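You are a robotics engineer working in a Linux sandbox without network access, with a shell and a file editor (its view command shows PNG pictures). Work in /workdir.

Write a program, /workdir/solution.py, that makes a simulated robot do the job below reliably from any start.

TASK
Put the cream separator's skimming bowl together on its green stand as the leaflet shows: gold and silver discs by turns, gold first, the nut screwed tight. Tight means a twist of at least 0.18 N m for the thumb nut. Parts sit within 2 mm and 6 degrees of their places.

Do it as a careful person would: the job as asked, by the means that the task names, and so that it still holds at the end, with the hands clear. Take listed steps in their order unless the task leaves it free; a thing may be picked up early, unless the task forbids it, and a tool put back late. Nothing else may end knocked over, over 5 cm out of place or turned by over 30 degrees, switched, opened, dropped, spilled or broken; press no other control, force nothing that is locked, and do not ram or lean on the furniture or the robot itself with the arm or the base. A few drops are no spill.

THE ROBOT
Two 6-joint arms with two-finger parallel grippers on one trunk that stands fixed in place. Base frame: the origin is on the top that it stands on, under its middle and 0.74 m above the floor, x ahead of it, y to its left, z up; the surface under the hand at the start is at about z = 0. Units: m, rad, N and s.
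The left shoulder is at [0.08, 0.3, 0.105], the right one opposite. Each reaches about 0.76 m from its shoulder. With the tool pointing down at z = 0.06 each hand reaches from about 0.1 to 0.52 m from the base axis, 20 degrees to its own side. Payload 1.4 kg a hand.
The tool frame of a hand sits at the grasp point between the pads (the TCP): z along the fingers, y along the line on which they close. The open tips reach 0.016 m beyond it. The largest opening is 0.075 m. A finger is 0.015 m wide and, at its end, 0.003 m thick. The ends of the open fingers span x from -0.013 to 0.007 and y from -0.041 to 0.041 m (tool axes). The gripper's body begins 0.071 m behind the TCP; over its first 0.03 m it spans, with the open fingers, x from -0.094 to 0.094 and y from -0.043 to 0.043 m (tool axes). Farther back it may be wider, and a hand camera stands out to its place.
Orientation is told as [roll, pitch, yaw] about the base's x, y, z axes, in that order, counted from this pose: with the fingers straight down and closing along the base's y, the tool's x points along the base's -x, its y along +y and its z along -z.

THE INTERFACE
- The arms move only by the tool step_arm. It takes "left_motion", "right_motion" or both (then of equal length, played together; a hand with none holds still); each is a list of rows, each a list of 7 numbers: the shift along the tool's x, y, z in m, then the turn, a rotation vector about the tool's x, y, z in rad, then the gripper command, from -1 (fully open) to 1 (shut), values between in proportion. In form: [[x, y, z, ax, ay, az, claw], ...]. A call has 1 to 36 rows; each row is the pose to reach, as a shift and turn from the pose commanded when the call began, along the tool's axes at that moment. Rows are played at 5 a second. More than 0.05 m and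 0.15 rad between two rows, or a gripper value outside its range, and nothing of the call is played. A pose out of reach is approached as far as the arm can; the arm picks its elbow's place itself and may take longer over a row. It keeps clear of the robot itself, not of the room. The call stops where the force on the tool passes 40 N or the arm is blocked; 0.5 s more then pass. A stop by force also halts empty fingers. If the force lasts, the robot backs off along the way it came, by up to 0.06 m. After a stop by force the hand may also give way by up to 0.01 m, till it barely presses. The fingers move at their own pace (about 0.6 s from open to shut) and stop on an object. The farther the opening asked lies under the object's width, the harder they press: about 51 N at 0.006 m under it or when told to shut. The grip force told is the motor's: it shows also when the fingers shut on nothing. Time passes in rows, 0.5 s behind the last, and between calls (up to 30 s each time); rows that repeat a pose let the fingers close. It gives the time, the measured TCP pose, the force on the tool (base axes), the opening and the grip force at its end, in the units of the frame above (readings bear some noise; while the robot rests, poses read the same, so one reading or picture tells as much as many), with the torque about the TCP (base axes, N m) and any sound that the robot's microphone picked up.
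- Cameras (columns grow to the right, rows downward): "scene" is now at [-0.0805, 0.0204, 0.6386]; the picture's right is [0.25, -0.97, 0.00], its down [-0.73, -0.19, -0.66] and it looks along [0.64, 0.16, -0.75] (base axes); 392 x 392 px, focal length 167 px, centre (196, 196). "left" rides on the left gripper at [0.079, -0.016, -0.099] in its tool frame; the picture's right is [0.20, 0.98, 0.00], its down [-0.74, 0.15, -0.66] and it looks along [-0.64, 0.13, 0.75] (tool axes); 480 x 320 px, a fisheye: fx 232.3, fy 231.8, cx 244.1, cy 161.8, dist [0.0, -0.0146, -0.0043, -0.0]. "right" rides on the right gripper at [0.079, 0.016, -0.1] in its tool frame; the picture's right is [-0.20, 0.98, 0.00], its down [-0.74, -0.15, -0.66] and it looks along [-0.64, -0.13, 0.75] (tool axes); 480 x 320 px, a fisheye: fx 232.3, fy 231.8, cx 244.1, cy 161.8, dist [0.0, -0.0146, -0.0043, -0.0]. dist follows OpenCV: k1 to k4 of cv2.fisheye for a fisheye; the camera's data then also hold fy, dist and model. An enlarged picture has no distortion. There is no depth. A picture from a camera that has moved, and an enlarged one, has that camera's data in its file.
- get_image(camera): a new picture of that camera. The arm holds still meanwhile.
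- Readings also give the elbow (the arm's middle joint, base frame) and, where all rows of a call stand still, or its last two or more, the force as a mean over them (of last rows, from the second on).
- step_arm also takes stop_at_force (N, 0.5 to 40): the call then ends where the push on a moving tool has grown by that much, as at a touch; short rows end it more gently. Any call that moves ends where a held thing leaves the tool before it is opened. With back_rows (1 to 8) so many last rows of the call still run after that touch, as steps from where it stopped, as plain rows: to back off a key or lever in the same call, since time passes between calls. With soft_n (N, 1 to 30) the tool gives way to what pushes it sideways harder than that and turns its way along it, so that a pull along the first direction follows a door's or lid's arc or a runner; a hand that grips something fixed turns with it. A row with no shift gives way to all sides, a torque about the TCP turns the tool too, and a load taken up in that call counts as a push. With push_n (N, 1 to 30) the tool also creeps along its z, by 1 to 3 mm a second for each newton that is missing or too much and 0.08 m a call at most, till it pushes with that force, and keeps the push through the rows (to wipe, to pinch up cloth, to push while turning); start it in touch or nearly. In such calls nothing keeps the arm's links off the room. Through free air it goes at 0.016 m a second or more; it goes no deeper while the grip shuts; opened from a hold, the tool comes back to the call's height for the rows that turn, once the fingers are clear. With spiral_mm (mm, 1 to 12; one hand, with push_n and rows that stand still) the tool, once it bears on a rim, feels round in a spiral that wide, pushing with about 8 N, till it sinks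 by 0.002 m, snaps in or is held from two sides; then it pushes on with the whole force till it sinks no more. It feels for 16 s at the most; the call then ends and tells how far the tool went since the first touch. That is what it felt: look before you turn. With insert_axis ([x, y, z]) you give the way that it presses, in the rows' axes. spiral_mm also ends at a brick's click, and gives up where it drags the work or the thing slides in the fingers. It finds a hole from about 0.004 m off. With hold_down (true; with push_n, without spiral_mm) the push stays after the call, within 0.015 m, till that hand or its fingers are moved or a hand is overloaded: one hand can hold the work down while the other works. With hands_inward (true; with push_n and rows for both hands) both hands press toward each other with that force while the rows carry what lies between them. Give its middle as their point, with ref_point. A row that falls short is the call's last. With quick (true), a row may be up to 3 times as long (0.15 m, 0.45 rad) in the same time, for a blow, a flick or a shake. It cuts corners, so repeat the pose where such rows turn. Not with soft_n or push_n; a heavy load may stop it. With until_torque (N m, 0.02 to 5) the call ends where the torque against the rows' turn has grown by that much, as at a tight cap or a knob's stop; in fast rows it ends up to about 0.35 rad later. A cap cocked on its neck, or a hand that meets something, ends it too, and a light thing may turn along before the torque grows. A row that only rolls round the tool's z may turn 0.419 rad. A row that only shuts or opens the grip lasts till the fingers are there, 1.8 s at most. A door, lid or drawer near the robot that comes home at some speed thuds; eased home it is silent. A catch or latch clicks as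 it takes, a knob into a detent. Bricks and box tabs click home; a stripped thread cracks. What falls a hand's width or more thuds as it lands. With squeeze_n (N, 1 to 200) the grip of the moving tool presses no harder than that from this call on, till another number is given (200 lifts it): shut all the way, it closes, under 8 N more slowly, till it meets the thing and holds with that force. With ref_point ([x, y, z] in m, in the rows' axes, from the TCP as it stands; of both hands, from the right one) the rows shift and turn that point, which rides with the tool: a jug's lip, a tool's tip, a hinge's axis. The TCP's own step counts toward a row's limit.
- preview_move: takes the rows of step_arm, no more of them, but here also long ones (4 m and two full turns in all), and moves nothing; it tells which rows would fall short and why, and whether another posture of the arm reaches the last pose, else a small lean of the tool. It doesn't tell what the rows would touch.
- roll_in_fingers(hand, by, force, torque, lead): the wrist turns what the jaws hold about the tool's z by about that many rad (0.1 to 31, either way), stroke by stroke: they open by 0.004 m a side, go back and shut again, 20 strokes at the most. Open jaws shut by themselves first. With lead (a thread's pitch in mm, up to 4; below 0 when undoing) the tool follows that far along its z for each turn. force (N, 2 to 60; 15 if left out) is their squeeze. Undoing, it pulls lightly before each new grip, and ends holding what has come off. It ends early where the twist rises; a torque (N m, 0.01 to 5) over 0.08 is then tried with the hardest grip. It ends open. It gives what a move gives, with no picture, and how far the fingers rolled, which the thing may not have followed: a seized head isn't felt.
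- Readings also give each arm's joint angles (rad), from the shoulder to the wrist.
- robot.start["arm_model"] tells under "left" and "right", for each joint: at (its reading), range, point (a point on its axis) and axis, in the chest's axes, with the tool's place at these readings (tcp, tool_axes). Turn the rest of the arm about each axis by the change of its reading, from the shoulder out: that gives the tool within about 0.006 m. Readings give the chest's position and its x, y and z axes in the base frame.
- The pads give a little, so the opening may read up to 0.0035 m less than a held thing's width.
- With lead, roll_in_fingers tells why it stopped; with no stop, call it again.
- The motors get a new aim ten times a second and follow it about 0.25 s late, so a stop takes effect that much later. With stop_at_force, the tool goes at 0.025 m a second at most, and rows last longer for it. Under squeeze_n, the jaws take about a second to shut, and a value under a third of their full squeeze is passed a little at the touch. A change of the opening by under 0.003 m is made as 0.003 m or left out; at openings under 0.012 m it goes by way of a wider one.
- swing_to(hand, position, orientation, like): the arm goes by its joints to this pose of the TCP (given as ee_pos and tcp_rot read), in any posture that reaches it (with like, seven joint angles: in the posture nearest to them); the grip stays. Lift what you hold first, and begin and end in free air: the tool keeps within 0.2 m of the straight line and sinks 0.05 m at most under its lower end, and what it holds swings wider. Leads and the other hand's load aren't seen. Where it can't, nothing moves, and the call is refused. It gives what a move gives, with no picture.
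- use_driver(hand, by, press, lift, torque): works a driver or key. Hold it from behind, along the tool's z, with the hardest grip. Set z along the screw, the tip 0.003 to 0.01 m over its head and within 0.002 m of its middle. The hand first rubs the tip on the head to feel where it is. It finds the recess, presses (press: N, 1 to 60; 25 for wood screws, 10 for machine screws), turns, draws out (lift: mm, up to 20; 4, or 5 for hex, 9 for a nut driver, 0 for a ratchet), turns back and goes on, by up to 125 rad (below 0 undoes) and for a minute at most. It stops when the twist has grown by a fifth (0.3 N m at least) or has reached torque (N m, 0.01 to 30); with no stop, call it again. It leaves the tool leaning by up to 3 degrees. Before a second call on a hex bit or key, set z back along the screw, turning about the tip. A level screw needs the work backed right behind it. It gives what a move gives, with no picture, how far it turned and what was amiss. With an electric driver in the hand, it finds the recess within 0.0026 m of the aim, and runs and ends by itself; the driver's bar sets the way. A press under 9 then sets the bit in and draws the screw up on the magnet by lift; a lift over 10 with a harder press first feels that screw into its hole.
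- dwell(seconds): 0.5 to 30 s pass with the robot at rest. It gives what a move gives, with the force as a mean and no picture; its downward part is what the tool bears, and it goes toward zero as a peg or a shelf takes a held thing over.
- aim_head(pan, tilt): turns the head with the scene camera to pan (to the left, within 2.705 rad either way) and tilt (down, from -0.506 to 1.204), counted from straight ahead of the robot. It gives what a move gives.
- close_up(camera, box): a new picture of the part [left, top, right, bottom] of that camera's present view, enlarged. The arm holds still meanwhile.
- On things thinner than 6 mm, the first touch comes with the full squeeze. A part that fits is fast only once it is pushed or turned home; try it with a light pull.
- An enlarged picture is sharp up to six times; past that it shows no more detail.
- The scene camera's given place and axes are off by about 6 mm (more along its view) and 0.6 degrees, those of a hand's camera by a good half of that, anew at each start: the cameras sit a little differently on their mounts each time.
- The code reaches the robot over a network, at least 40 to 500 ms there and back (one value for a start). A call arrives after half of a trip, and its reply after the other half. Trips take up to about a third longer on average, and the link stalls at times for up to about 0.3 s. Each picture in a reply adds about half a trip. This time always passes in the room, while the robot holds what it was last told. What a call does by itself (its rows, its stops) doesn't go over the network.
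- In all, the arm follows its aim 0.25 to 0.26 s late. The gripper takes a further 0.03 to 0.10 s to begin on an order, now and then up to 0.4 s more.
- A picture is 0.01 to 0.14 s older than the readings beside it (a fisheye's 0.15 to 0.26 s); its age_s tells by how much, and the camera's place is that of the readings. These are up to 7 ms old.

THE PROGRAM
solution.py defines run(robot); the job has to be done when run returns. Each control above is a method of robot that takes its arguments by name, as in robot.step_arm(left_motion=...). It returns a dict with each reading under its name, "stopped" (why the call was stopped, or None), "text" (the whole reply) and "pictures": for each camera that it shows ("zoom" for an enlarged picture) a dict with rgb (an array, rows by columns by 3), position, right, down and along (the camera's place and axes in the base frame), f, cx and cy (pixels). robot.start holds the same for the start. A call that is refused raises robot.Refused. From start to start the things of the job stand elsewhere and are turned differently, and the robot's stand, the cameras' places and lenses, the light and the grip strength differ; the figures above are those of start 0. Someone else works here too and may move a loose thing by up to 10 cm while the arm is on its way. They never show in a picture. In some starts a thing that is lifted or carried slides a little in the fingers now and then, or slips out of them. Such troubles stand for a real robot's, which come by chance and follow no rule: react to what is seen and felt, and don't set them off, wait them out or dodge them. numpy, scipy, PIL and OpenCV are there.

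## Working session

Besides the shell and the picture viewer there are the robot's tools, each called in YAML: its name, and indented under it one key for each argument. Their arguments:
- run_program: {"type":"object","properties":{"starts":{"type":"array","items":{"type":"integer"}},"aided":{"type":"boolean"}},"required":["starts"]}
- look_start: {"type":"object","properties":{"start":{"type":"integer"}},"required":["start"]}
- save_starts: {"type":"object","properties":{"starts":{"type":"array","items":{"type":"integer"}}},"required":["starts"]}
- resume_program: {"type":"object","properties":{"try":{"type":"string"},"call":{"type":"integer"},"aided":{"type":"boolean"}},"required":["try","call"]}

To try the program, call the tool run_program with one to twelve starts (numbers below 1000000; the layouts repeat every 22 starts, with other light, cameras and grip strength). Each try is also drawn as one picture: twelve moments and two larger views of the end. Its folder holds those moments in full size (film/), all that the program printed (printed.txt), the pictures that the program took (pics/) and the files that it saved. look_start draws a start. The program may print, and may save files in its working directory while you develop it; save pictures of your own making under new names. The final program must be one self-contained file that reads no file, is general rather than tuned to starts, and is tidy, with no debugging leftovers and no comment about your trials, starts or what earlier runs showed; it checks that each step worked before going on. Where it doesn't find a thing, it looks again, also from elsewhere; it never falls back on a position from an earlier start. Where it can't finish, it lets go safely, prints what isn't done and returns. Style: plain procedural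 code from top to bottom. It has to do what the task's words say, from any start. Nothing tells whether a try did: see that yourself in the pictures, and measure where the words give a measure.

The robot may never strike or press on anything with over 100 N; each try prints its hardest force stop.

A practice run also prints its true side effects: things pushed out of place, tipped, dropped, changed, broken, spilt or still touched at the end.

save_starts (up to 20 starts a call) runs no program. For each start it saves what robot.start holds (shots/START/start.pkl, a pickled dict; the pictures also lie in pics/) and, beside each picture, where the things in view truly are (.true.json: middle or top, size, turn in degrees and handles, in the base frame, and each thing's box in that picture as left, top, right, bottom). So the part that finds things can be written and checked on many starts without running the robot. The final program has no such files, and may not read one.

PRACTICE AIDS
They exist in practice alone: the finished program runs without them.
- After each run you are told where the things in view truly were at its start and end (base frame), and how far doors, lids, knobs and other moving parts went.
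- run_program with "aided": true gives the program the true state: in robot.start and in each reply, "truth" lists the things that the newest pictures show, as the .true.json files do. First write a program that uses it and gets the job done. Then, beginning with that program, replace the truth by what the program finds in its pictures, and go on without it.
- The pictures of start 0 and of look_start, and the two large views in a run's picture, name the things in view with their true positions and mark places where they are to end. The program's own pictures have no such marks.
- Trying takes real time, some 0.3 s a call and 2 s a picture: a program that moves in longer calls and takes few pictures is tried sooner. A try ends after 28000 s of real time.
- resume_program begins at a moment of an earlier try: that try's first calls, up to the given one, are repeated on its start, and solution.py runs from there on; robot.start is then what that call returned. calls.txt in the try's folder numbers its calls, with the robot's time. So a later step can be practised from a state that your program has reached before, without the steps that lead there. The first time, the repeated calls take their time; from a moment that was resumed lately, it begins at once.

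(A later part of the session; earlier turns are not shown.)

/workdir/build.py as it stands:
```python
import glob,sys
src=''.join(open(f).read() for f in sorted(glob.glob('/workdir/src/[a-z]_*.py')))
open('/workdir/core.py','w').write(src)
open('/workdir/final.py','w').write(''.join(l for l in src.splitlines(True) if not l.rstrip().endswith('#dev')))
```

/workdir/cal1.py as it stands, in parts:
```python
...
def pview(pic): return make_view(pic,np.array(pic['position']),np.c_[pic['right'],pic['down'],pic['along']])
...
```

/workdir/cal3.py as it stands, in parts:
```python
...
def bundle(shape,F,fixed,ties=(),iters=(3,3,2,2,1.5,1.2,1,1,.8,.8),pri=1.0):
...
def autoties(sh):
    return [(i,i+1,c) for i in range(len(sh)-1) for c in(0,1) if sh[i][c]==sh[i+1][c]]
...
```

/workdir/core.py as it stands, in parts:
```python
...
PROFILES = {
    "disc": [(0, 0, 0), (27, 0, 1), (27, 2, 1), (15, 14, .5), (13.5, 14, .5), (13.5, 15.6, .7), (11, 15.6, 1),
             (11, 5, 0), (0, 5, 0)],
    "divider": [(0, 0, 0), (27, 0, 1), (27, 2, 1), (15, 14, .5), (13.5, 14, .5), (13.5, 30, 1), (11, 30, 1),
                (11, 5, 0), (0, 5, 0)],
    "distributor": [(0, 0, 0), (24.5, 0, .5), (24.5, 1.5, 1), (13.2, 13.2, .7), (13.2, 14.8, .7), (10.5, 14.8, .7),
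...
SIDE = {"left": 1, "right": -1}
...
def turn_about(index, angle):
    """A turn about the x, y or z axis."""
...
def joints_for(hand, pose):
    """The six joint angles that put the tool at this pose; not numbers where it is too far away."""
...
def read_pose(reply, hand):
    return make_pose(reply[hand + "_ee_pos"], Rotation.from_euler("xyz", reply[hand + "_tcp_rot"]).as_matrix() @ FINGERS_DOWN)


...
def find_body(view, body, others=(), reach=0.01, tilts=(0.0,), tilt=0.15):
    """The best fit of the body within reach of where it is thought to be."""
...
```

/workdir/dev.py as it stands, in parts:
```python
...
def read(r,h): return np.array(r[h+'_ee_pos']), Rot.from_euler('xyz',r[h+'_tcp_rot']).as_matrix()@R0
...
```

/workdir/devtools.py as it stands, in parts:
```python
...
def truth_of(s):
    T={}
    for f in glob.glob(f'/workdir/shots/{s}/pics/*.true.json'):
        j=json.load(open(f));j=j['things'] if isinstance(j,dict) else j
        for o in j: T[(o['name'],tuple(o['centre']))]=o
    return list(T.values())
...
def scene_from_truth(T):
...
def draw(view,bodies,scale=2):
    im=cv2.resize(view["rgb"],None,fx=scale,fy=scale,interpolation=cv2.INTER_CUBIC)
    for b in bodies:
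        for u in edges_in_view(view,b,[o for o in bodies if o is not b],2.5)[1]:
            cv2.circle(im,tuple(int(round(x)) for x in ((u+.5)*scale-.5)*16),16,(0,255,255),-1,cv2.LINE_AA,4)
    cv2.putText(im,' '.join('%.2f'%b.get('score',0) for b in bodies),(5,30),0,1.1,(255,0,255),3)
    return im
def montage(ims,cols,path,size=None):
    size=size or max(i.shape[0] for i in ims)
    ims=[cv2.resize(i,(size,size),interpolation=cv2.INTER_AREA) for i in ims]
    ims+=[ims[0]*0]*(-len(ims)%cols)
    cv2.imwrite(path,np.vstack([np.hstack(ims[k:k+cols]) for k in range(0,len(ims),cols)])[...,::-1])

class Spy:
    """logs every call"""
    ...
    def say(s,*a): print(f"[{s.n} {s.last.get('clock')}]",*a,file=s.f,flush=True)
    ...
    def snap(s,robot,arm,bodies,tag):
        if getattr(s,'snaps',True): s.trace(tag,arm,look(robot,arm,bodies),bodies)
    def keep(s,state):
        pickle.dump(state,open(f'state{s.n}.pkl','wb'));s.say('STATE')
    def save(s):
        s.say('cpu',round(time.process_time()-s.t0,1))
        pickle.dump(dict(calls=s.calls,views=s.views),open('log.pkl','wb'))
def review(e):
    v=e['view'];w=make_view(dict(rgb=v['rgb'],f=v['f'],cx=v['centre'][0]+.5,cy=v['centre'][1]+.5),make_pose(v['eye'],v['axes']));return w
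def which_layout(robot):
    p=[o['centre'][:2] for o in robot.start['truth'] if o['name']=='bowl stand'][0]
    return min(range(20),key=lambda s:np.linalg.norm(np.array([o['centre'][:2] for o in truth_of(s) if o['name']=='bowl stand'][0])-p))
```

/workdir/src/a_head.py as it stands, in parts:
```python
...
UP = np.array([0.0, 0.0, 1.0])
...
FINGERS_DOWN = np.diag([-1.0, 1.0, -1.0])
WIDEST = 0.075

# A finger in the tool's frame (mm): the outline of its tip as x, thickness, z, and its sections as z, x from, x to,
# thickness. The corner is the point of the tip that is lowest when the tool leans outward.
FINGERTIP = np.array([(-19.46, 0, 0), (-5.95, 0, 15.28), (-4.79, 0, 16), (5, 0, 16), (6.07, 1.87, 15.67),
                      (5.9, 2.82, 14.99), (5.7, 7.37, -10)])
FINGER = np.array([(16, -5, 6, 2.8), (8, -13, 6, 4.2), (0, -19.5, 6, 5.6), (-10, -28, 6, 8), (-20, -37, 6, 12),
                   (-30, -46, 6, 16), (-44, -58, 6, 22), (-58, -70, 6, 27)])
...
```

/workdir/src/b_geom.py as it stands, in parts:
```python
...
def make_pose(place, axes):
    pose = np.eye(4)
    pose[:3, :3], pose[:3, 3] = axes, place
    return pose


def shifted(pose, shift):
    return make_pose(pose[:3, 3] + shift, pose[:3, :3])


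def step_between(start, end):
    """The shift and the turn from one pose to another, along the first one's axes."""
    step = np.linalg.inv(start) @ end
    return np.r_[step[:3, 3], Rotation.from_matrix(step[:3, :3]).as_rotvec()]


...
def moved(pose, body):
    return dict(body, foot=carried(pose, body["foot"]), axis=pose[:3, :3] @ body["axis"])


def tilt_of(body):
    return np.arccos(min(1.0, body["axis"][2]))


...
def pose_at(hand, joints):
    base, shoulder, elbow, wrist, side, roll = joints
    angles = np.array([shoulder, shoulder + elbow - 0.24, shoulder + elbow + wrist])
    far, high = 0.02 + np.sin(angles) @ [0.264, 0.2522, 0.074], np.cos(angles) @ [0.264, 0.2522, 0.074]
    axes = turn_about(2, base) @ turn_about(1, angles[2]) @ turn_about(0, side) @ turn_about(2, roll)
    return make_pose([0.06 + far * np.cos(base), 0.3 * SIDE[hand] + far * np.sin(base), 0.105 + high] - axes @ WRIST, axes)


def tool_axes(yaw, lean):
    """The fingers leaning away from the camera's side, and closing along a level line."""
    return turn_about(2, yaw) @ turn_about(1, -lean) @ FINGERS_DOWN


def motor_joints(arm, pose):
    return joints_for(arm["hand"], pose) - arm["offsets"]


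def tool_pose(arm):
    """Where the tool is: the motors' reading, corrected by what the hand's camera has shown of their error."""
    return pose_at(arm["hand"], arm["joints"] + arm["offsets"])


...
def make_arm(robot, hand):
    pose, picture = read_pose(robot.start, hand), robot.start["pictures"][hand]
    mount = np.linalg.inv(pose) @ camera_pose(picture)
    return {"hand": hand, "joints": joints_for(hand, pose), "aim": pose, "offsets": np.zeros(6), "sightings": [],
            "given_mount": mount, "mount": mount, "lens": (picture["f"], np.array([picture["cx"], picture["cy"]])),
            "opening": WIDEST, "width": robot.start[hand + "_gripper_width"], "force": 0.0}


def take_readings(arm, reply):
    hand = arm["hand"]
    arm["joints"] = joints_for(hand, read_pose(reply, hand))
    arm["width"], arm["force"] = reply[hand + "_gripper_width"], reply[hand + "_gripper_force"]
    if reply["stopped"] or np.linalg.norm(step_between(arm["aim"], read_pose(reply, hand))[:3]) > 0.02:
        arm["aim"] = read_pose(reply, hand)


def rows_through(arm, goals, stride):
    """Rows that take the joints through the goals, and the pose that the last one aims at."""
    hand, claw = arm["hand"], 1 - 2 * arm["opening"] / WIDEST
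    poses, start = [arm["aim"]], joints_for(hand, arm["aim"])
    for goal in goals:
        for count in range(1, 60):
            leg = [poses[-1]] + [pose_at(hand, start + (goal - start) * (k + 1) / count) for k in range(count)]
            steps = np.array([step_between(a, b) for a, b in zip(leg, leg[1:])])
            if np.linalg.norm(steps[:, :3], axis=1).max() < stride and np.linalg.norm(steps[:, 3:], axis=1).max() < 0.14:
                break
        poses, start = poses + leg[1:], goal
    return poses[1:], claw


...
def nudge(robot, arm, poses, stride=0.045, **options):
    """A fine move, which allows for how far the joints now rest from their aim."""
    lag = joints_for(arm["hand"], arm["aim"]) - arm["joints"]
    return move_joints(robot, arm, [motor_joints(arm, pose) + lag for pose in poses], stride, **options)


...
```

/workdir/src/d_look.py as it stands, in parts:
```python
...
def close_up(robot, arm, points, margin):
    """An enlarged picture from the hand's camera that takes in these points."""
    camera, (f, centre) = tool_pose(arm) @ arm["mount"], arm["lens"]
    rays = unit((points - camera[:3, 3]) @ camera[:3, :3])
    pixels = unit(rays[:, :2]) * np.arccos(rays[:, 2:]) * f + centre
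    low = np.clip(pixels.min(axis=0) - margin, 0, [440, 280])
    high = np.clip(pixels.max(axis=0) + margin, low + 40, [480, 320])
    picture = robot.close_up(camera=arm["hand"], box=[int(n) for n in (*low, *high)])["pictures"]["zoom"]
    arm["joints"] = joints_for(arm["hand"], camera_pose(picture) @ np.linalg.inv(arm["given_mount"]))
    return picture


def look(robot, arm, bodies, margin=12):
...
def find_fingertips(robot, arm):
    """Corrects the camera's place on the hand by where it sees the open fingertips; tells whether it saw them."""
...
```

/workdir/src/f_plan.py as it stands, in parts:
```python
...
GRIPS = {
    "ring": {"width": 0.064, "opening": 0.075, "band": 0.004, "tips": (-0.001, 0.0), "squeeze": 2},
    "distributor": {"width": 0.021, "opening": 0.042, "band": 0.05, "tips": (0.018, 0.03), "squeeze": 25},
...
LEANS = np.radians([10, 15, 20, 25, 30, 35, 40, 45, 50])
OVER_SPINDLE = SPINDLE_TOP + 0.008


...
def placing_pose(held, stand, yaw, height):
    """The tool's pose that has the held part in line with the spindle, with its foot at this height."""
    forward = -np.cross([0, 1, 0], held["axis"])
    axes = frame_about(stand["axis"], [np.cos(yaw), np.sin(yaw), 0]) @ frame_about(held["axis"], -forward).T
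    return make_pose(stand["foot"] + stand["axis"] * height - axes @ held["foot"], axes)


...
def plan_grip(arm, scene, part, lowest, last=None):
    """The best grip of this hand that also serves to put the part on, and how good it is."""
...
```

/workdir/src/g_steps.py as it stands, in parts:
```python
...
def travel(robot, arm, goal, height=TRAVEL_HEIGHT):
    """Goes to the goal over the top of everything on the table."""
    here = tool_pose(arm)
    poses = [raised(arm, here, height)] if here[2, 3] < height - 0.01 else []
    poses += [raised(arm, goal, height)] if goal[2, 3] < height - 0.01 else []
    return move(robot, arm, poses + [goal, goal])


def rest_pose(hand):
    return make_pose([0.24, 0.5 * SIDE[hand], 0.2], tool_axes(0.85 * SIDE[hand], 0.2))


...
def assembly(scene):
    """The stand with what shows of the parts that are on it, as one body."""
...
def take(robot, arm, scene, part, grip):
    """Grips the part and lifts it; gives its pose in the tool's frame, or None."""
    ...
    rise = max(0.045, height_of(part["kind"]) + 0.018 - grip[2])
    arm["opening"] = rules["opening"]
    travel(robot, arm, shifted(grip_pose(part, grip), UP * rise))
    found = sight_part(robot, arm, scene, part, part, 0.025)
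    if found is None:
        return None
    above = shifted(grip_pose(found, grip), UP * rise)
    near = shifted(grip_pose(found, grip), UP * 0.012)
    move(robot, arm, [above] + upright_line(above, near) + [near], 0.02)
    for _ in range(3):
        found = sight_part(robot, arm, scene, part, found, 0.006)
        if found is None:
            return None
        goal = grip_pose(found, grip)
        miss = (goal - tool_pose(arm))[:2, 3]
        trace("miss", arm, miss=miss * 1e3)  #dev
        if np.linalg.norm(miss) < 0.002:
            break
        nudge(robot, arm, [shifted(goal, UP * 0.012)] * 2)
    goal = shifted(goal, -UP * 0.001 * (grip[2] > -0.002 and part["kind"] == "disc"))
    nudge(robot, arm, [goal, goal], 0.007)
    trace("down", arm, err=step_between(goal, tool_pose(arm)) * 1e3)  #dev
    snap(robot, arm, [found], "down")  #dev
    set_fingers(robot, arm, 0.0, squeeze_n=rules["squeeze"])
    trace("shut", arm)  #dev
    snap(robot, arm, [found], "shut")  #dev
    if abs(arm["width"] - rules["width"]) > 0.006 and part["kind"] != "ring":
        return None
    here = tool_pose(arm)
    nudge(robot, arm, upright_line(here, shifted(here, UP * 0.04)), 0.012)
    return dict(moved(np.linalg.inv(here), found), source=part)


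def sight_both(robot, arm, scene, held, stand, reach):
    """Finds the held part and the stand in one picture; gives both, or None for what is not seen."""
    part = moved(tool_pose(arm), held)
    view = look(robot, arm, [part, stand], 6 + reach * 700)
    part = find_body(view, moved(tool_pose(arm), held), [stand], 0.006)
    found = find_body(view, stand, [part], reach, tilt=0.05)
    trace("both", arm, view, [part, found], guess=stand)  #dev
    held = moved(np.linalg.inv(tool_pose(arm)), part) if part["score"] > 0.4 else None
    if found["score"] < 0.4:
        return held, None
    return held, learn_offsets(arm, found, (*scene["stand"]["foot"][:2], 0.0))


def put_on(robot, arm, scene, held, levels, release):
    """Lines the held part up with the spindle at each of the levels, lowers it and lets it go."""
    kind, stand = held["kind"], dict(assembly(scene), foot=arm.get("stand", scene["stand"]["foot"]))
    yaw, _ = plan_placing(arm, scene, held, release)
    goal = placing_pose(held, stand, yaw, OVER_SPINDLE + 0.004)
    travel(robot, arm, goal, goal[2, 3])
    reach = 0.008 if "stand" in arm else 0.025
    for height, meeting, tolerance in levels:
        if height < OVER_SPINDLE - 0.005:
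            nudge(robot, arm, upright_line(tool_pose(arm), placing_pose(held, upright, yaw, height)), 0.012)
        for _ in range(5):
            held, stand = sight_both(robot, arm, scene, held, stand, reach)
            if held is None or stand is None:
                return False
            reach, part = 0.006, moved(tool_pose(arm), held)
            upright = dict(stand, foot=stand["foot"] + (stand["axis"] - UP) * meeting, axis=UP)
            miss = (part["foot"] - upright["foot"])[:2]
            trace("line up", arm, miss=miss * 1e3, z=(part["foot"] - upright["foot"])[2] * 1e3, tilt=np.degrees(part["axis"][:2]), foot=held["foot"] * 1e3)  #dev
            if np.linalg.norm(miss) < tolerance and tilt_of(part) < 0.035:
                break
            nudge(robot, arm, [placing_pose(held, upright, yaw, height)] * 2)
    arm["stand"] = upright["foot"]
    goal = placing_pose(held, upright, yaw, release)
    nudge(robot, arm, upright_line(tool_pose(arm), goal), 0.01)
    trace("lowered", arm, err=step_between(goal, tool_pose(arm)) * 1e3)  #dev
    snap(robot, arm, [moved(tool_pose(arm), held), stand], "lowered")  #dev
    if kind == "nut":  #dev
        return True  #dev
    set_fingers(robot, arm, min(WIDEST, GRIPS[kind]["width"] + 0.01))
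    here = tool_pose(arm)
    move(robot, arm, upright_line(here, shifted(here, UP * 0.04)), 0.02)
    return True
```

```bash
cd /workdir; head -3 runs/009_start2/log.txt | cut -c1-500; cat > tmp/x.py <<'E'
import sys; sys.path.insert(0,'.')
from devtools import *
np.set_printoptions(suppress=True,linewidth=200)
for run,h,st0 in(('009_start2','left',[.403,.051]),('009_start4','right',[.357,.035])):
    L=pickle.load(open(f'runs/{run}/log.pkl','rb'));prev=None
    print(list(L['calls'][L['views'][0]['n']-1][2].keys()))
    steps=[(0,0,0),(0,6,0),(0,2,0),(0,-2,0),(0,-2,0),(0,-8,0),(0,3,0),(6,0,0),(-2,0,0),(-2,0,0),(-6,0,0),(3,0,0),(0,0,-30),(0,0,3),(0,0,-3),(0,0,30),(0,0,-3),(0,30,0),(0,-30,0)]
    F=turn_about(2,np.arctan2(st0[1]-.3*SIDE[h],st0[0]-.06));f=lambda v:' '.join('%4.1f'%x for x in v*1e3);g=lambda v:' '.join('%3.0f'%x for x in v*1e3)
    for d,e in zip(steps,L['views']):
        a=e['arm'];s='%-12s'%str(d).replace(' ','')
        for k in(4,3,2):
            c=L['calls'][e['n']-k][2]
            if k!=3: s+=' |'+f((read_pose(c,h)-a['aim'])[:3,3]@F)
        s+=' |q'+g(a['joints']-joints_for(h,a['aim']))
        b=e['bodies'][0];t=(b['foot']+b['axis']*.08)
        if prev is None: prev=t,b['axis']
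        print(s,'|vis',f((prev[0]-t)@F),'ax',g(((prev[1]-b['axis'])@F)[:2]))
E
python tmp/x.py
```

```text
[2 1.6] left True
[4 4.1] TEXT every row is in reach
[4 4.1] ['stopped', 'text', 'every row is in reach', 'truth', 'pictures'] every row is in reach
['stopped', 'text', '2.18 times; it has an f, cx and cy of its own', 'truth']
(0,0,0)      |-1.7  1.7  1.7 |-1.8  1.6  1.5 |q  5  -2  -4  12  -1  -2 |vis  0.0  0.0  0.0 ax   0   0
(0,6,0)      |-1.7  1.3  1.7 |-1.6  1.4  1.7 |q  2  -2  -2  10  -6  -5 |vis -0.1 -1.3 -0.1 ax   1   0
(0,2,0)      |-1.9  0.9  0.8 |-1.9  0.9  0.6 |q  1  -2   0   8  -7  -5 |vis -0.1 -1.2  0.1 ax   1  -0
(0,-2,0)     |-2.1  1.7  0.9 |-2.0  1.7  0.9 |q  3  -2  -1   9  -4  -0 |vis -0.1  0.3 -0.4 ax   1   0
(0,-2,0)     |-2.4  1.4 -0.5 |-2.3  1.3 -0.6 |q  3  -2   5   6  -2   4 |vis -0.0  0.9 -0.4 ax   2  -0
(0,-8,0)     |-2.2  1.0 -0.6 |-2.2  0.7 -0.5 |q  3  -2   4   6   5  12 |vis  0.2  0.7 -0.3 ax  -1  -0
(0,3,0)      |-2.0 -0.1 -0.4 |-1.7  0.1 -0.2 |q  1  -1   2   6   2   6 |vis  0.1 -1.6 -0.1 ax  -0   0
(6,0,0)      |-1.2 -0.2  0.3 |-1.0 -0.2  0.4 |q  1  -4   4  -0   2   5 |vis  0.2 -1.1  0.0 ax  -1  -0
(-2,0,0)     | 0.8 -0.0  0.7 | 0.8  0.1  0.6 |q  1   2  -4   2   2   5 |vis  0.3 -1.3 -0.1 ax   2   1
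(-2,0,0)     | 0.3 -0.1 -0.2 | 0.2 -0.1 -0.3 |q  0   4  -3   3   1   5 |vis  0.3 -1.0 -0.3 ax   2   0
(-6,0,0)     |-0.0  0.1 -0.8 |-0.5 -0.0 -0.4 |q  0   7  -7  10   2   5 |vis  0.1 -0.9 -0.7 ax   1   1
(3,0,0)      |-1.4 -0.4  1.3 |-1.1 -0.3  1.7 |q  1  -3  -2   6   2   6 |vis -0.0 -0.9  0.2 ax   0  -0
(0,0,-30)    |-5.5 -1.1  2.8 |-1.1 -1.0  2.7 |q -2  -3  -5  12   1   4 |vis  0.9 -0.9  0.3 ax  -3   0
(0,0,3)      |-1.0 -1.4 -0.0 |-0.5 -1.4  0.4 |q -3  -1   1   1   1   4 |vis  0.5 -0.4  0.1 ax  -2   1
(0,0,-3)     |-2.1 -1.7  1.4 |-1.9 -1.7  1.3 |q -3  -2  -0  10   1   4 |vis  0.5 -0.3  0.2 ax   1   1
(0,0,30)     | 5.9 -2.8 -1.6 | 1.1 -3.0 -2.2 |q -6   4   6 -10   1   3 |vis  0.3  0.4 -0.4 ax   0   0
(0,0,-3)     | 0.5 -1.9 -0.1 | 0.3 -1.7 -0.3 |q -3   3  -2   1   1   4 |vis  0.1 -0.9 -0.2 ax   1   0
(0,30,0)     |-0.9 -1.8 -0.9 |-1.0 -1.7 -1.0 |q -6  -0   5   1 -10 -13 |vis -0.3  0.0 -1.1 ax   3   1
(0,-30,0)    |-1.4 -2.6 -2.3 |-1.8 -2.7 -2.6 |q -4   3   7   1   4   6 |vis  0.3 -1.4 -0.2 ax  -0   1
['stopped', 'text', '2.22 times; it has an f, cx and cy of its own', 'truth']
(0,0,0)      |-3.6  0.5  0.7 |-3.7  0.4  0.5 |q  3  -8   5  11   5  10 |vis  0.0  0.0  0.0 ax   0   0
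(0,6,0)      |-3.3 -1.3  0.6 |-3.5 -0.3  0.5 |q  1  -6   4  10   0  -2 |vis  0.0 -1.6  0.2 ax  -1   0
(0,2,0)      |-3.4 -1.0  0.4 |-3.4 -0.9  0.2 |q -0  -6   5   9  -2  -6 |vis -0.0 -1.7  0.3 ax   0  -0
(0,-2,0)     |-3.4 -0.6 -0.1 |-3.2 -0.6 -0.1 |q  0  -4   4   8   0  -3 |vis -0.1  0.5  0.5 ax   1  -0
(0,-2,0)     |-3.0 -0.0 -0.2 |-2.8 -0.1 -0.1 |q  1  -3   3   8   1   1 |vis -0.2  1.2  0.3 ax  -0   0
(0,-8,0)     |-3.2 -1.0 -0.2 |-3.1 -0.9 -0.2 |q  1  -4   3   9   6   7 |vis -0.2  1.2 -0.2 ax  -1   1
(0,3,0)      |-2.8 -1.5 -0.5 |-2.2 -1.4 -0.1 |q -1  -1   0   8   4   1 |vis -0.4 -1.3  0.3 ax  -1   1
(6,0,0)      |-2.3 -0.7 -0.4 |-1.6 -0.7 -0.2 |q  1  -5   7  -1   3   1 |vis -0.1 -1.7  0.1 ax   0   1
(-2,0,0)     |-0.3 -0.7 -0.8 |-0.9 -1.2 -1.4 |q -0   1   2   1   3   1 |vis  0.2 -0.9 -0.2 ax  -0   1
(-2,0,0)     | 0.1 -0.8 -1.6 |-0.0 -0.8 -1.6 |q  1   7  -5   5   3   1 |vis -0.0 -1.3 -0.9 ax   1   0
(-6,0,0)     |-2.3 -0.7 -1.9 |-2.2 -0.6 -2.0 |q  1   5  -2  11   3   1 |vis -0.1 -0.9 -0.8 ax   0   0
(3,0,0)      |-3.5 -0.5 -0.4 |-3.3 -0.5 -0.3 |q  1  -5   5   8   4   1 |vis -0.3 -1.1 -0.2 ax  -0   1
(0,0,-30)    |-6.9 -0.8  1.1 |-2.5 -0.9  1.3 |q -0  -4  -2  13   3   1 |vis  0.6  0.2  0.3 ax   1  -0
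(0,0,3)      |-0.6 -1.4  0.4 |-0.3 -1.4  0.6 |q  0  -3   0   1   4   1 |vis  0.8 -0.0 -0.2 ax  -3   0
(0,0,-3)     |-1.7 -0.8  1.6 |-1.8 -0.8  1.3 |q  1  -2  -5  12   3   1 |vis  0.3 -0.4  0.2 ax  -1  -0
(0,0,30)     | 4.2 -1.0 -3.4 | 0.3 -0.6 -3.0 |q  1   2   9 -11   3   0 |vis -0.1 -0.7 -0.9 ax   0   1
(0,0,-3)     | 0.2 -0.8 -0.4 | 0.0 -0.8 -0.5 |q -0   2  -2   0   3   0 |vis -0.1 -0.4 -0.3 ax  -1   0
(0,30,0)     |-0.4 -0.1 -0.3 |-0.1  0.2 -0.1 |q -1  -1   1  -2 -10 -13 |vis  1.0 -0.1  0.2 ax  -1  -0
(0,-30,0)    | 0.6 -0.5 -0.2 | 0.7 -1.1 -0.1 |q  0   2  -4   0   6   9 |vis -0.0 -0.6 -0.2 ax  -0   2
```

```bash
cd /workdir
cat cal3.py | head -50; cat > tmp/x.py <<'E'
import sys; sys.path.insert(0,'.')
from devtools import *
L=pickle.load(open('runs/008_start0/log.pkl','rb'))['views']
L2=pickle.load(open('runs/008_start2/log.pkl','rb'))['views']
ims=[]
gap=[(np.nan,np.nan,0)]
def up(k,z): return [(r,h+z,w) for r,h,w in PROFILES[k]]
for e,extra in[(L[13],up('distributor',37.1)),(L[24],up('distributor',37.1)+gap+up('disc',40.3)),(L[59],up('distributor',37.1)+gap+up('disc',47.5)),(L2[17],up('hood',32.4)),(L2[22],up('hood',32.4)),(L2[6],[])]:
    v=review(e);b=dict(e['bodies'][-1],shape=PROFILES['stand']+gap+extra);b=find_body(v,b,(),.02)
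    ims.append(draw(v,[b],3))
montage(ims,3,'tmp/a.png',660)
E
python tmp/x.py
```

```text
import pickle,sys
from cal1 import *
def bundle(shape,F,fixed,ties=(),iters=(3,3,2,2,1.5,1.2,1,1,.8,.8),pri=1.0):
    shape=np.array(shape,float);n=len(shape);s0=shape.copy()
    for sg in iters:
        H=np.zeros((2*n,2*n));B=np.zeros(2*n)
        for j,(v,b) in enumerate(F):
            b=fit_body(v,dict(b,shape=shape.tolist()),blur=max(3,sg*1.5),spacing=1.);F[j]=(v,b)
            P,u,nn,w,pl=edges_in_view(v,b,(),1.)
            off,st=edge_peaks(v,u,nn,10)
            m=st*np.exp(-.5*(off/sg)**2);sh=m*(w/(m.sum(1)+.15))[:,None]/(8*sg*sg)
            W=sh.sum(1);r=(sh*off).sum(1)
            g=pixel_slopes(v,P,nn);Jp=np.hstack([g,np.cross(P-b['foot'],g)])
            rad=P-b['foot'];rad=unit(rad-np.outer(rad@b['axis'],b['axis']))
            Js=np.zeros((len(P),2*n));i=pl.astype(int);s=pl-i;k=np.arange(len(P))
            for ii,ww in((i,1-s),(np.minimum(i+1,n-1),s)):
                Js[k,2*ii]+=ww*(g*rad).sum(1)*1e-3;Js[k,2*ii+1]+=ww*(g@b['axis'])*1e-3
            App=Jp.T@(Jp*W[:,None])+np.diag([1/.02**2]*3+[1/.15**2]*3);Aps=Jp.T@(Js*W[:,None])
            H+=Js.T@(Js*W[:,None])-Aps.T@np.linalg.solve(App,Aps);B+=Js.T@r-Aps.T@np.linalg.solve(App,Jp.T@r)
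        x=(shape-s0)[:,:2].ravel()
        Pm=np.eye(2*n)*pri
        for i,c in fixed: Pm[2*i+c,2*i+c]=1e7
        for (i,j,c) in ties:
            e=np.zeros(2*n);e[2*i+c]=1;e[2*j+c]=-1;Pm+=1e6*np.outer(e,e)
        d=np.linalg.solve(H+Pm,B-Pm@x);shape[:,:2]+=d.reshape(n,2)
        for (i,j,c) in ties: shape[j,c]=shape[i,c]
    sd=np.sqrt(np.diag(np.linalg.inv(H+Pm))).reshape(n,2)
    return shape,sd
def autoties(sh):
    return [(i,i+1,c) for i in range(len(sh)-1) for c in(0,1) if sh[i][c]==sh[i+1][c]]
G={
"disc": [(0, 0, 0), (27, 0, 1), (27, 1.4, 1), (14, 14.4, .5), (13.2, 14.4, .5), (13.2, 15.7, .5), (10.8, 15.7, 1), (10.8, 5, 0), (0, 5, 0)],
"divider": [(0, 0, 0), (27, 0, 1), (27, 1.4, 1), (14, 14.4, .5),(13.2,14.4,.5), (13.2, 30, 1), (10.8, 30, 1), (10.8, 5, 0), (0, 5, 0)],
"distributor": [(0, 0, 0), (24.5, 0, 1), (24.5, 1.4, 1), (13, 13, .7), (13, 14, .7),(10, 14, .7), (10, 54, 1), (7.5, 58, 1), (6.3, 58, 1), (6.3, 5, 0), (0, 5, 0)],
"hood": [(0, 0, 0), (31.5, 0, 1), (31.5, 38, 1), (17.5, 52, 1), (17.5, 66, 1), (16.5, 67, 1), (6.5, 67, 1), (6.5, 40, 0), (0, 40, 0)],
"nut": [(0, 0, 0), (13, 0, .3), (14.7, 1.5, .5), (14.7, 12.5, .5), (13, 14, 1), (6, 14, 1), (6, 1, 0), (0, 1, 0)],
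"ring": [(28,0,1),(31,0,1),(32,1,1),(32,4,1),(31,5,.5),(28,5,.5),(27,4,1),(27,1,1),(28,0,0)],
"stand": [(0, 26, 0), (36, 26, 1), (36, 39, 1), (33.3, 39, 1), (32.3, 32, .5), (26.8, 32, .5), (24.5, 36, 1), (6, 36, 1), (6, 107, .3), (6, 119, 0), (4.5, 121, 1), (0, 121, 0)]}
FIX={'disc':[(1,0),(1,1)],'divider':[(1,0),(1,1)],'distributor':[(1,0),(1,1)],'hood':[(1,0),(1,1)],'nut':[(1,1),(4,1)],'ring':[(2,0),(0,1)],'stand':[(10,1),(1,0)]}
if __name__=='__main__':
    out=pickle.load(open('tmp/fits.pkl','rb'));new=[]
    for k in G:
        O=[o for o in out if o[1]==k]
        F=[(pview(o[0]['pic']),find(pview(o[0]['pic']),dict(shape=G[k],foot=o[2],axis=UP,kind=k,tilted=o[3]))) for o in O]
        sh,sd=bundle(G[k],F,FIX[k],autoties(G[k]))
        print(k,[(round(a,2),round(b,2)) for a,b,_ in sh.tolist()]);print('  sd',np.round(sd,2).tolist());print('  ',[round(b['score'],2) for v,b in F])
        new+=[(*o[:4],f[1]) for o,f in zip(O,F)]
    pickle.dump(new,open('tmp/fits2.pkl','wb'))
```

View /workdir/tmp/a.png

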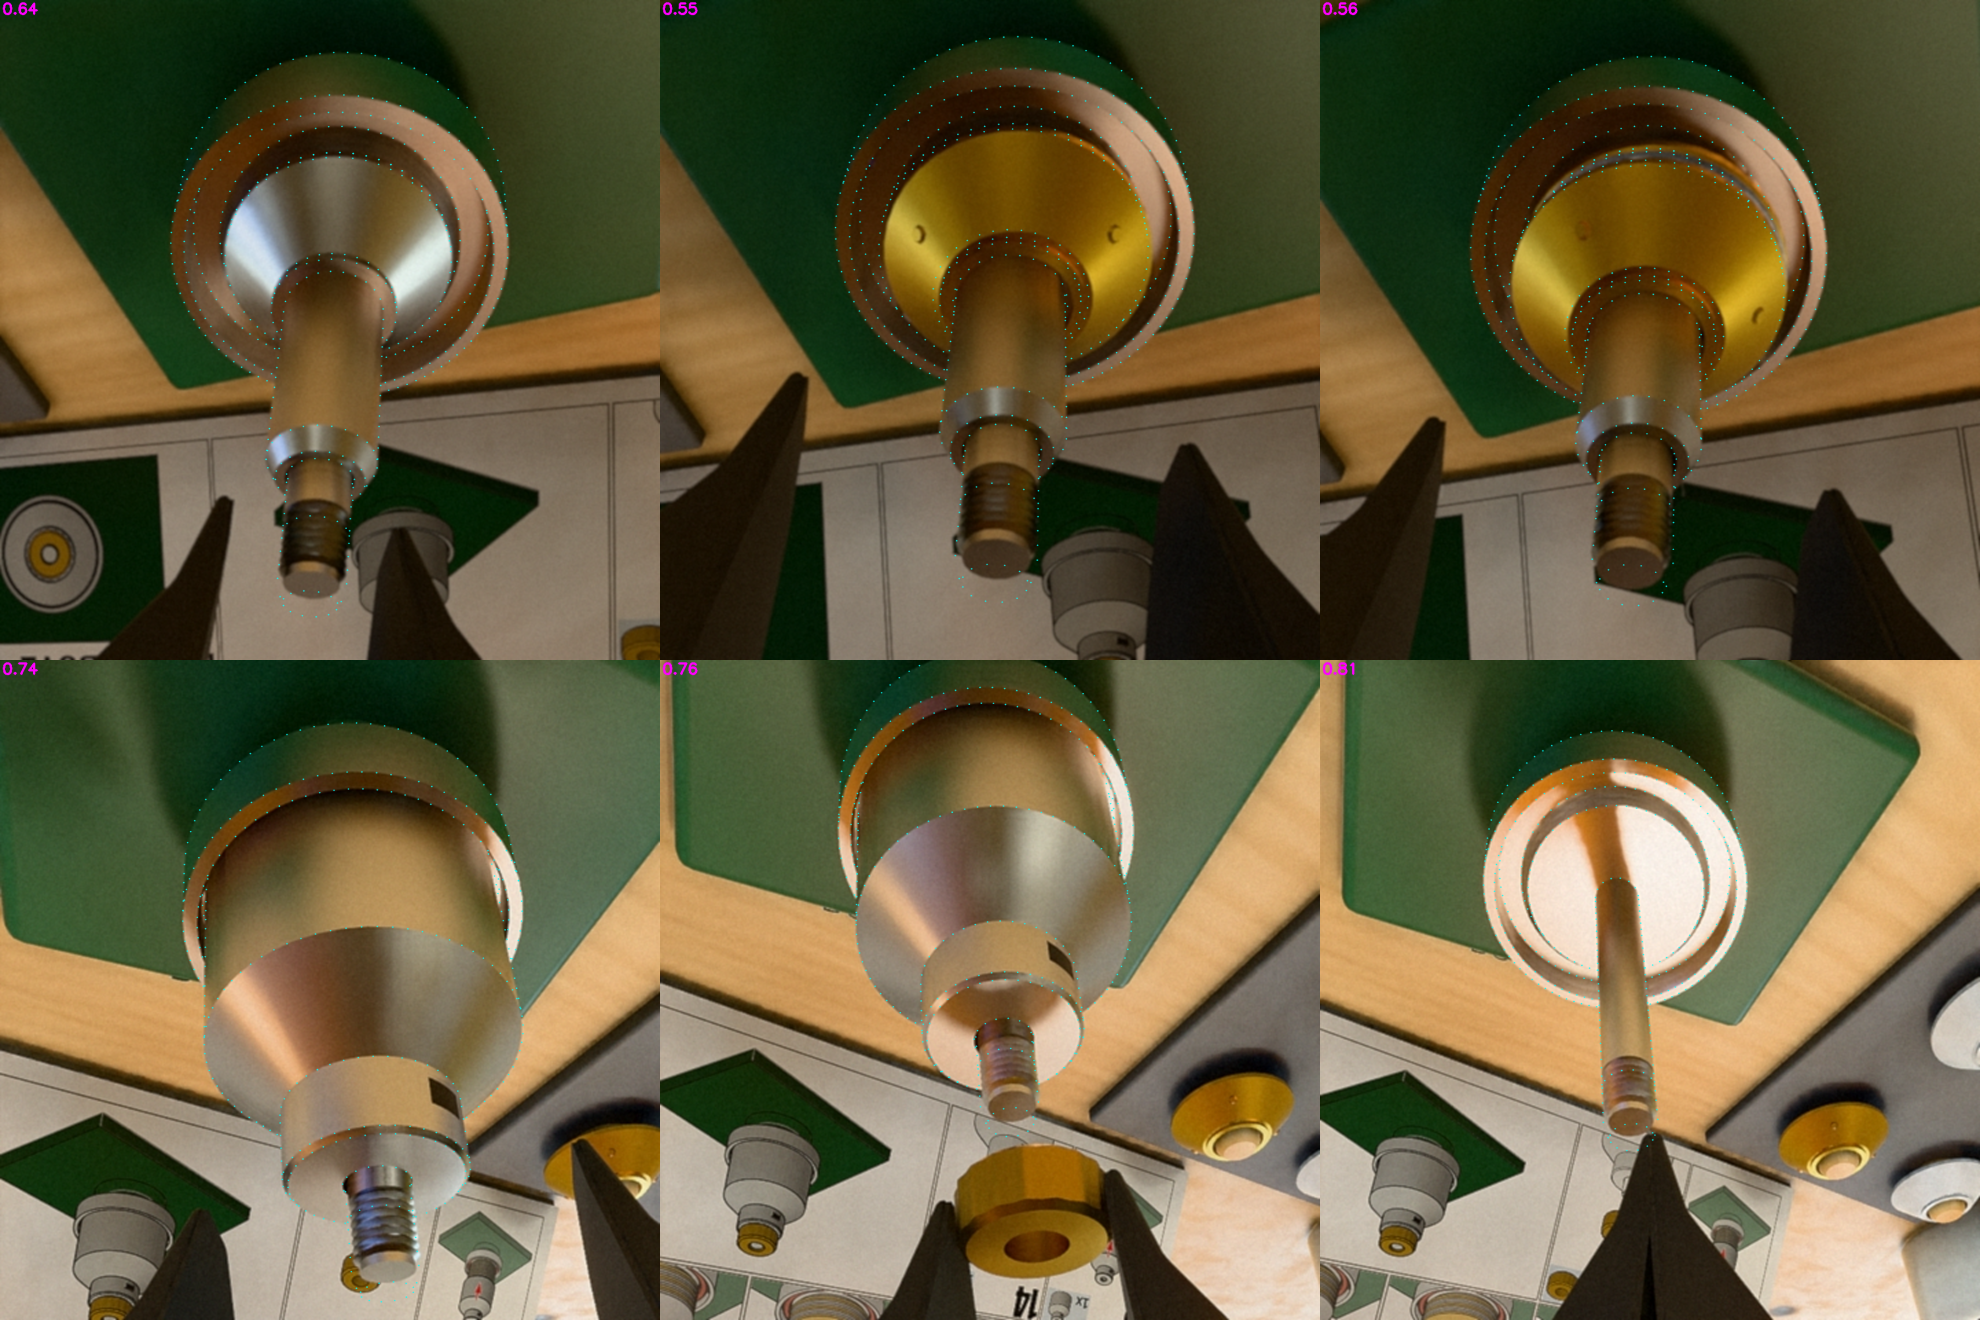

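```bash
cd /workdir && cat > tmp/x.py <<'E'
import sys; sys.path.insert(0,'.')
import cal3
from devtools import *
G=[(0,31,0),(36,31,1),(36,44,1),(33.2,44,1),(32.25,36,.5),(26.45,36,.5),(24.45,41,1),(6,41,1),(6,107,.3),(6,119.5,.3),(4.75,121,1),(0,121,0)]
F=[]
E_=[e for r in('009_start2','009_start4') for e in pickle.load(open(f'runs/{r}/log.pkl','rb'))['views'][::4]]+[pickle.load(open('runs/008_start2/log.pkl','rb'))['views'][6]]
for e in E_:
    v=review(e);F.append((v,find_body(v,dict(e['bodies'][-1],shape=G),(),.02)))
for o in pickle.load(open('tmp/fits3.pkl','rb')):
    if o[1]=='stand':
        v=cal3.pview(o[0]['pic']);F.append((v,find_body(v,dict(o[4],shape=G),(),.02)))
print([round(b['score'],2) for v,b in F])
sh,sd=cal3.bundle(G,F,[(10,1),(1,0)],cal3.autoties(G))
print([(round(a,2),round(b,2)) for a,b,_ in sh.tolist()]);print([round(b['score'],2) for v,b in F])
E
python tmp/x.py
```

```text
[0.77, 0.76, 0.77, 0.75, 0.76, 0.85, 0.85, 0.85, 0.82, 0.85, 0.83, 0.77, 0.84, 0.82, 0.75, 0.75, 0.73, 0.68]
[(0.0, 30.89), (36.0, 30.89), (36.0, 43.94), (33.17, 43.94), (32.38, 36.02), (26.43, 36.02), (24.48, 40.97), (5.94, 40.97), (5.94, 107.04), (5.94, 118.23), (4.88, 121.0), (0.0, 121.0)]
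[0.77, 0.77, 0.77, 0.75, 0.76, 0.86, 0.86, 0.86, 0.82, 0.86, 0.84, 0.77, 0.85, 0.82, 0.76, 0.75, 0.73, 0.69]
```

```bash
cd /workdir && python - <<'E'
import re
s=open('src/a_head.py').read()
a=s.index('    "stand": [');b=s.index('}\nSPINDLE_TOP')
s=s[:a]+'''    "stand": [(0, 31, 0), (36, 31, 1), (36, 44, 1), (33.2, 44, 1), (32.4, 36, .5), (26.4, 36, .5), (24.5, 41, 1),
              (5.95, 41, 1), (5.95, 107, .3), (5.95, 118.2, 0), (4.9, 121, 1), (0, 121, 0)],
'''+s[b:]
s=s.replace('''WIDEST = 0.075
''','''WIDEST = 0.075

# The wrist's joints follow later than the others and are led by this part of a row. A fine move ends by turning the
# joints through their play, always the same way: by a short drop, and by these angles, which leave the tips in place.
WRIST_LEAD = np.array([0, 0, 0, 0.45, 0.45, 0.45])
PLAY = np.array([0.012, 0, 0, 0, 0.035, 0.035])
''')
open('src/a_head.py','w').write(s)
s=open('src/b_geom.py').read()
a=s.index('def rows_through')
s=s[:a]+'''def small_steps(hand, path, stride):
    """The path through these joint angles, cut into steps that the tool can take in one row."""
    steps = [path[0]]
    for start, end in zip(path, path[1:]):
        for count in range(1, 100):
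            leg = np.linspace(start, end, count + 1)
            sizes = np.array([step_between(pose_at(hand, a), pose_at(hand, b)) for a, b in zip(leg, leg[1:])])
            if np.linalg.norm(sizes[:, :3], axis=1).max() < stride and np.linalg.norm(sizes[:, 3:], axis=1).max() < 3 * stride:
                break
        steps += list(leg[1:])
    return np.array(steps)


def play_rows(robot, arm, path, **options):
    """Aims the motors at these joint angles, one after the other; tells whether that ran to its end."""
    hand, arm["settled"] = arm["hand"], False
    for first in range(0, len(path), 36):
        poses = [pose_at(hand, joints) for joints in path[first:first + 36]]
        rows = [[*step_between(arm["aim"], pose), 1 - 2 * arm["opening"] / WIDEST] for pose in poses]
        reply = robot.step_arm(**{hand + "_motion": rows}, **options)
        arm["aim"] = poses[-1]
        take_readings(arm, reply)
        if reply["stopped"]:
            return False
    return True


def move_joints(robot, arm, goals, stride=0.04, **options):
    path = small_steps(arm["hand"], [joints_for(arm["hand"], arm["aim"])] + [goal + arm["lag"] for goal in goals], stride)
    path = np.vstack([path, path[-1], path[-1]])
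    path[1:-1] += WRIST_LEAD * (path[2:] - path[:-2]) / 2
    return play_rows(robot, arm, small_steps(arm["hand"], path[:-1], 0.049)[1:], **options)


def move(robot, arm, poses, stride=0.04, **options):
    return move_joints(robot, arm, [motor_joints(arm, pose) for pose in poses], stride, **options)


def settle_at(robot, arm, goal, through=()):
    """Comes to rest at the goal, with every joint at the same end of its play as always."""
    above = motor_joints(arm, shifted(goal, 0.007 * UP)) - PLAY
    goals = [motor_joints(arm, pose) for pose in through] + [above, above] + [motor_joints(arm, goal)] * 2
    arm["settled"] = move_joints(robot, arm, goals)
    return arm["settled"]


def set_fingers(robot, arm, opening, **options):
    arm["opening"] = opening
    return play_rows(robot, arm, [joints_for(arm["hand"], arm["aim"])], **options)


def upright_line(start, end, step):
    """Poses that go straight up or down to the end from the start's height."""
    count = int(abs(end[2, 3] - start[2, 3]) / step) + 1
    return [shifted(end, UP * (start[2, 3] - end[2, 3]) * (1 - (k + 1) / count)) for k in range(count)]
'''
s=s.replace('''"opening": WIDEST, "width"''','''"lag": np.array([0.002, -0.002, 0.002, -0.01, 0.008, 0.01]), "settled": False,
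            "opening": WIDEST, "width"''')
open('src/b_geom.py','w').write(s)
s=open('src/d_look.py').read()
s=s.replace('''np.linalg.inv(arm["given_mount"]))
    return picture''','''np.linalg.inv(arm["given_mount"]))
    if arm["settled"]:
        arm["lag"] = np.clip(joints_for(arm["hand"], arm["aim"]) - arm["joints"], -0.025, 0.025)
    return picture''')
open('src/d_look.py','w').write(s)
s=open('src/g_steps.py').read()
s=s.replace('''    return move(robot, arm, poses + [goal, goal])''','''    return settle_at(robot, arm, goal, poses)''')
s=s.replace('''    move(robot, arm, [above] + upright_line(above, near) + [near], 0.02)''','''    settle_at(robot, arm, near, [above] + upright_line(above, near, 0.02)[:-1])''')
s=s.replace('''        if np.linalg.norm(miss) < 0.002:
            break
        nudge(robot, arm, [shifted(goal, UP * 0.012)] * 2)''','''        if np.linalg.norm(miss) < 0.0015:
            break
        settle_at(robot, arm, shifted(goal, UP * 0.012))''')
s=s.replace('-UP * 0.001 * (grip[2] > -0.002','-UP * 0.003 * (grip[2] > -0.004')
s=s.replace('''    nudge(robot, arm, [goal, goal], 0.007)''','''    move(robot, arm, upright_line(tool_pose(arm), goal, 0.006))''')
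s=s.replace('''    set_fingers(robot, arm, 0.0, squeeze_n=rules["squeeze"])''','''    set_fingers(robot, arm, 0.058 if part["kind"] == "ring" else 0.0, squeeze_n=rules["squeeze"])''')
s=s.replace('''    nudge(robot, arm, upright_line(here, shifted(here, UP * 0.04)), 0.012)
''','''    if not move(robot, arm, upright_line(here, shifted(here, UP * 0.04), 0.012)):
        return None
    snap(robot, arm, [moved(tool_pose(arm) @ np.linalg.inv(here), found)], "lifted")  #dev
''')
s=s.replace('''            nudge(robot, arm, upright_line(tool_pose(arm), placing_pose(held, upright, yaw, height)), 0.012)''','''            goal = placing_pose(held, upright, yaw, height)
            settle_at(robot, arm, goal, upright_line(tool_pose(arm), goal, 0.012)[:-1])''')
s=s.replace('''            nudge(robot, arm, [placing_pose(held, upright, yaw, height)] * 2)''','''            settle_at(robot, arm, placing_pose(held, upright, yaw, height))''')
s=s.replace('''    nudge(robot, arm, upright_line(tool_pose(arm), goal), 0.01)
''','''    if kind == "nut":  #dev
        keep((scene, arm, held, upright, yaw))  #dev
        return True  #dev
    middle = shifted(goal, UP * max(0.0, height - release - 0.016))
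    move(robot, arm, upright_line(tool_pose(arm), middle, 0.004) + upright_line(middle, goal, 0.01))
''').replace('''    if kind == "nut":  #dev
        return True  #dev
    set_f''','    set_f')
s=s.replace('''move(robot, arm, upright_line(here, shifted(here, UP * 0.04)), 0.02)''','''move(robot, arm, upright_line(here, shifted(here, UP * 0.04), 0.015))''')
s=s.replace('''    travel(robot, arm, goal, goal[2, 3])''','''    travel(robot, arm, goal, goal[2, 3])''').replace('OVER_SPINDLE + 0.004','OVER_SPINDLE')
s=s.replace('''    held = moved(np.linalg.inv(tool_pose(arm)), part) if part["score"] > 0.4 else None
''','''    if held["kind"] != "ring":
        held = moved(np.linalg.inv(tool_pose(arm)), part) if part["score"] > 0.4 else None
''')
s=s.replace('''    return dict(moved(np.linalg.inv(here), found), source=part)''','''    held = dict(moved(np.linalg.inv(here), found), source=part)
    return dict(held, foot=held["foot"] * [1, 0, 1])''')
open('src/g_steps.py','w').write(s)
s=open('src/f_plan.py').read()
s=s.replace('"tips": (-0.001, 0.0), "squeeze": 2}','"tips": (-0.002, 0.0), "squeeze": 20}')
open('src/f_plan.py','w').write(s)
E
cat > solution.py <<'E'
import sys; sys.path.insert(0,'/workdir')
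from devtools import *
import traceback
def body(robot):
    s=which_layout(robot);S=scene_from_truth(truth_of(s));S['placed']=[]
    arms={h:make_arm(robot,h) for h in SIDE}
    for h,a in arms.items():
        move(robot,a,[make_pose([.25,.25*SIDE[h],.17],tool_axes(0,.1))]*2)
        robot.say(h,find_fingertips(robot,a),np.round((a['mount']-a['given_mount'])[:3,3]*1e3,1))
        move(robot,a,[rest_pose(h)])
    P=lambda k:[p for p in S['parts'] if p['kind']==k]
    if s==7: todo=P('ring')+P('distributor')+sorted(P('disc'),key=lambda p:p['foot'][2])[:4]
    else: todo=P('ring')+P('hood')+P('nut')
    last=None;z=.044
    for p in todo:
        k=p['kind']
        levels,rel,seat={'ring':([(.129,.04,.004),(.056,.04,.001)],.048,.036),'distributor':([(.127,.121,.001)],.046,.041),'disc':([(.129,.121,.003),(.094,.099,.0012)],z+.009,z),
            'hood':([(.129,.121,.002),(.082,.121,.001)],.046,.041),'nut':([(.126,.121,.0007)],.119,.108)}[k]
        r=[(plan_grip(a,S,p,rel),a) for a in arms.values()];(g,m),a=max(r,key=lambda x:x[0][1])
        if last is not None and last is not a: travel(robot,last,rest_pose(last['hand']))
        last=a;robot.say('PART',k,p['colour'],np.round(p['foot'],3),round(np.degrees(tilt_of(p))),a['hand'],np.round(np.degrees(g[:2])),g[2],round(m,2));robot.keep((S,arms))
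        held=take(robot,a,S,p,g)
        if held is not None and put_on(robot,a,S,held,levels,rel):
            if k=='nut': break
            S['parts']=[q for q in S['parts'] if q is not p];S['placed'].append((k,seat));z+=.0036*(k=='disc')
            robot.snap(robot,a,[assembly(S)],'after')
            robot.say('truth',[(o['name'],o['centre'],o['tilt'],o.get('foot_top_z')) for o in robot.truth if o['name']==p['name'] and np.linalg.norm(np.array(o['centre'][:2])-S['stand']['foot'][:2])<.03],np.round(np.degrees(a['offsets']),1))
        else:
            robot.say('FAILED');set_fingers(robot,a,.075)
def run(robot):
    spy=Spy(robot)
    try: body(spy)
    except Exception: spy.say(traceback.format_exc())
    spy.save()
E
python build.py && python -c "import core"
```

```text
(no output)
```

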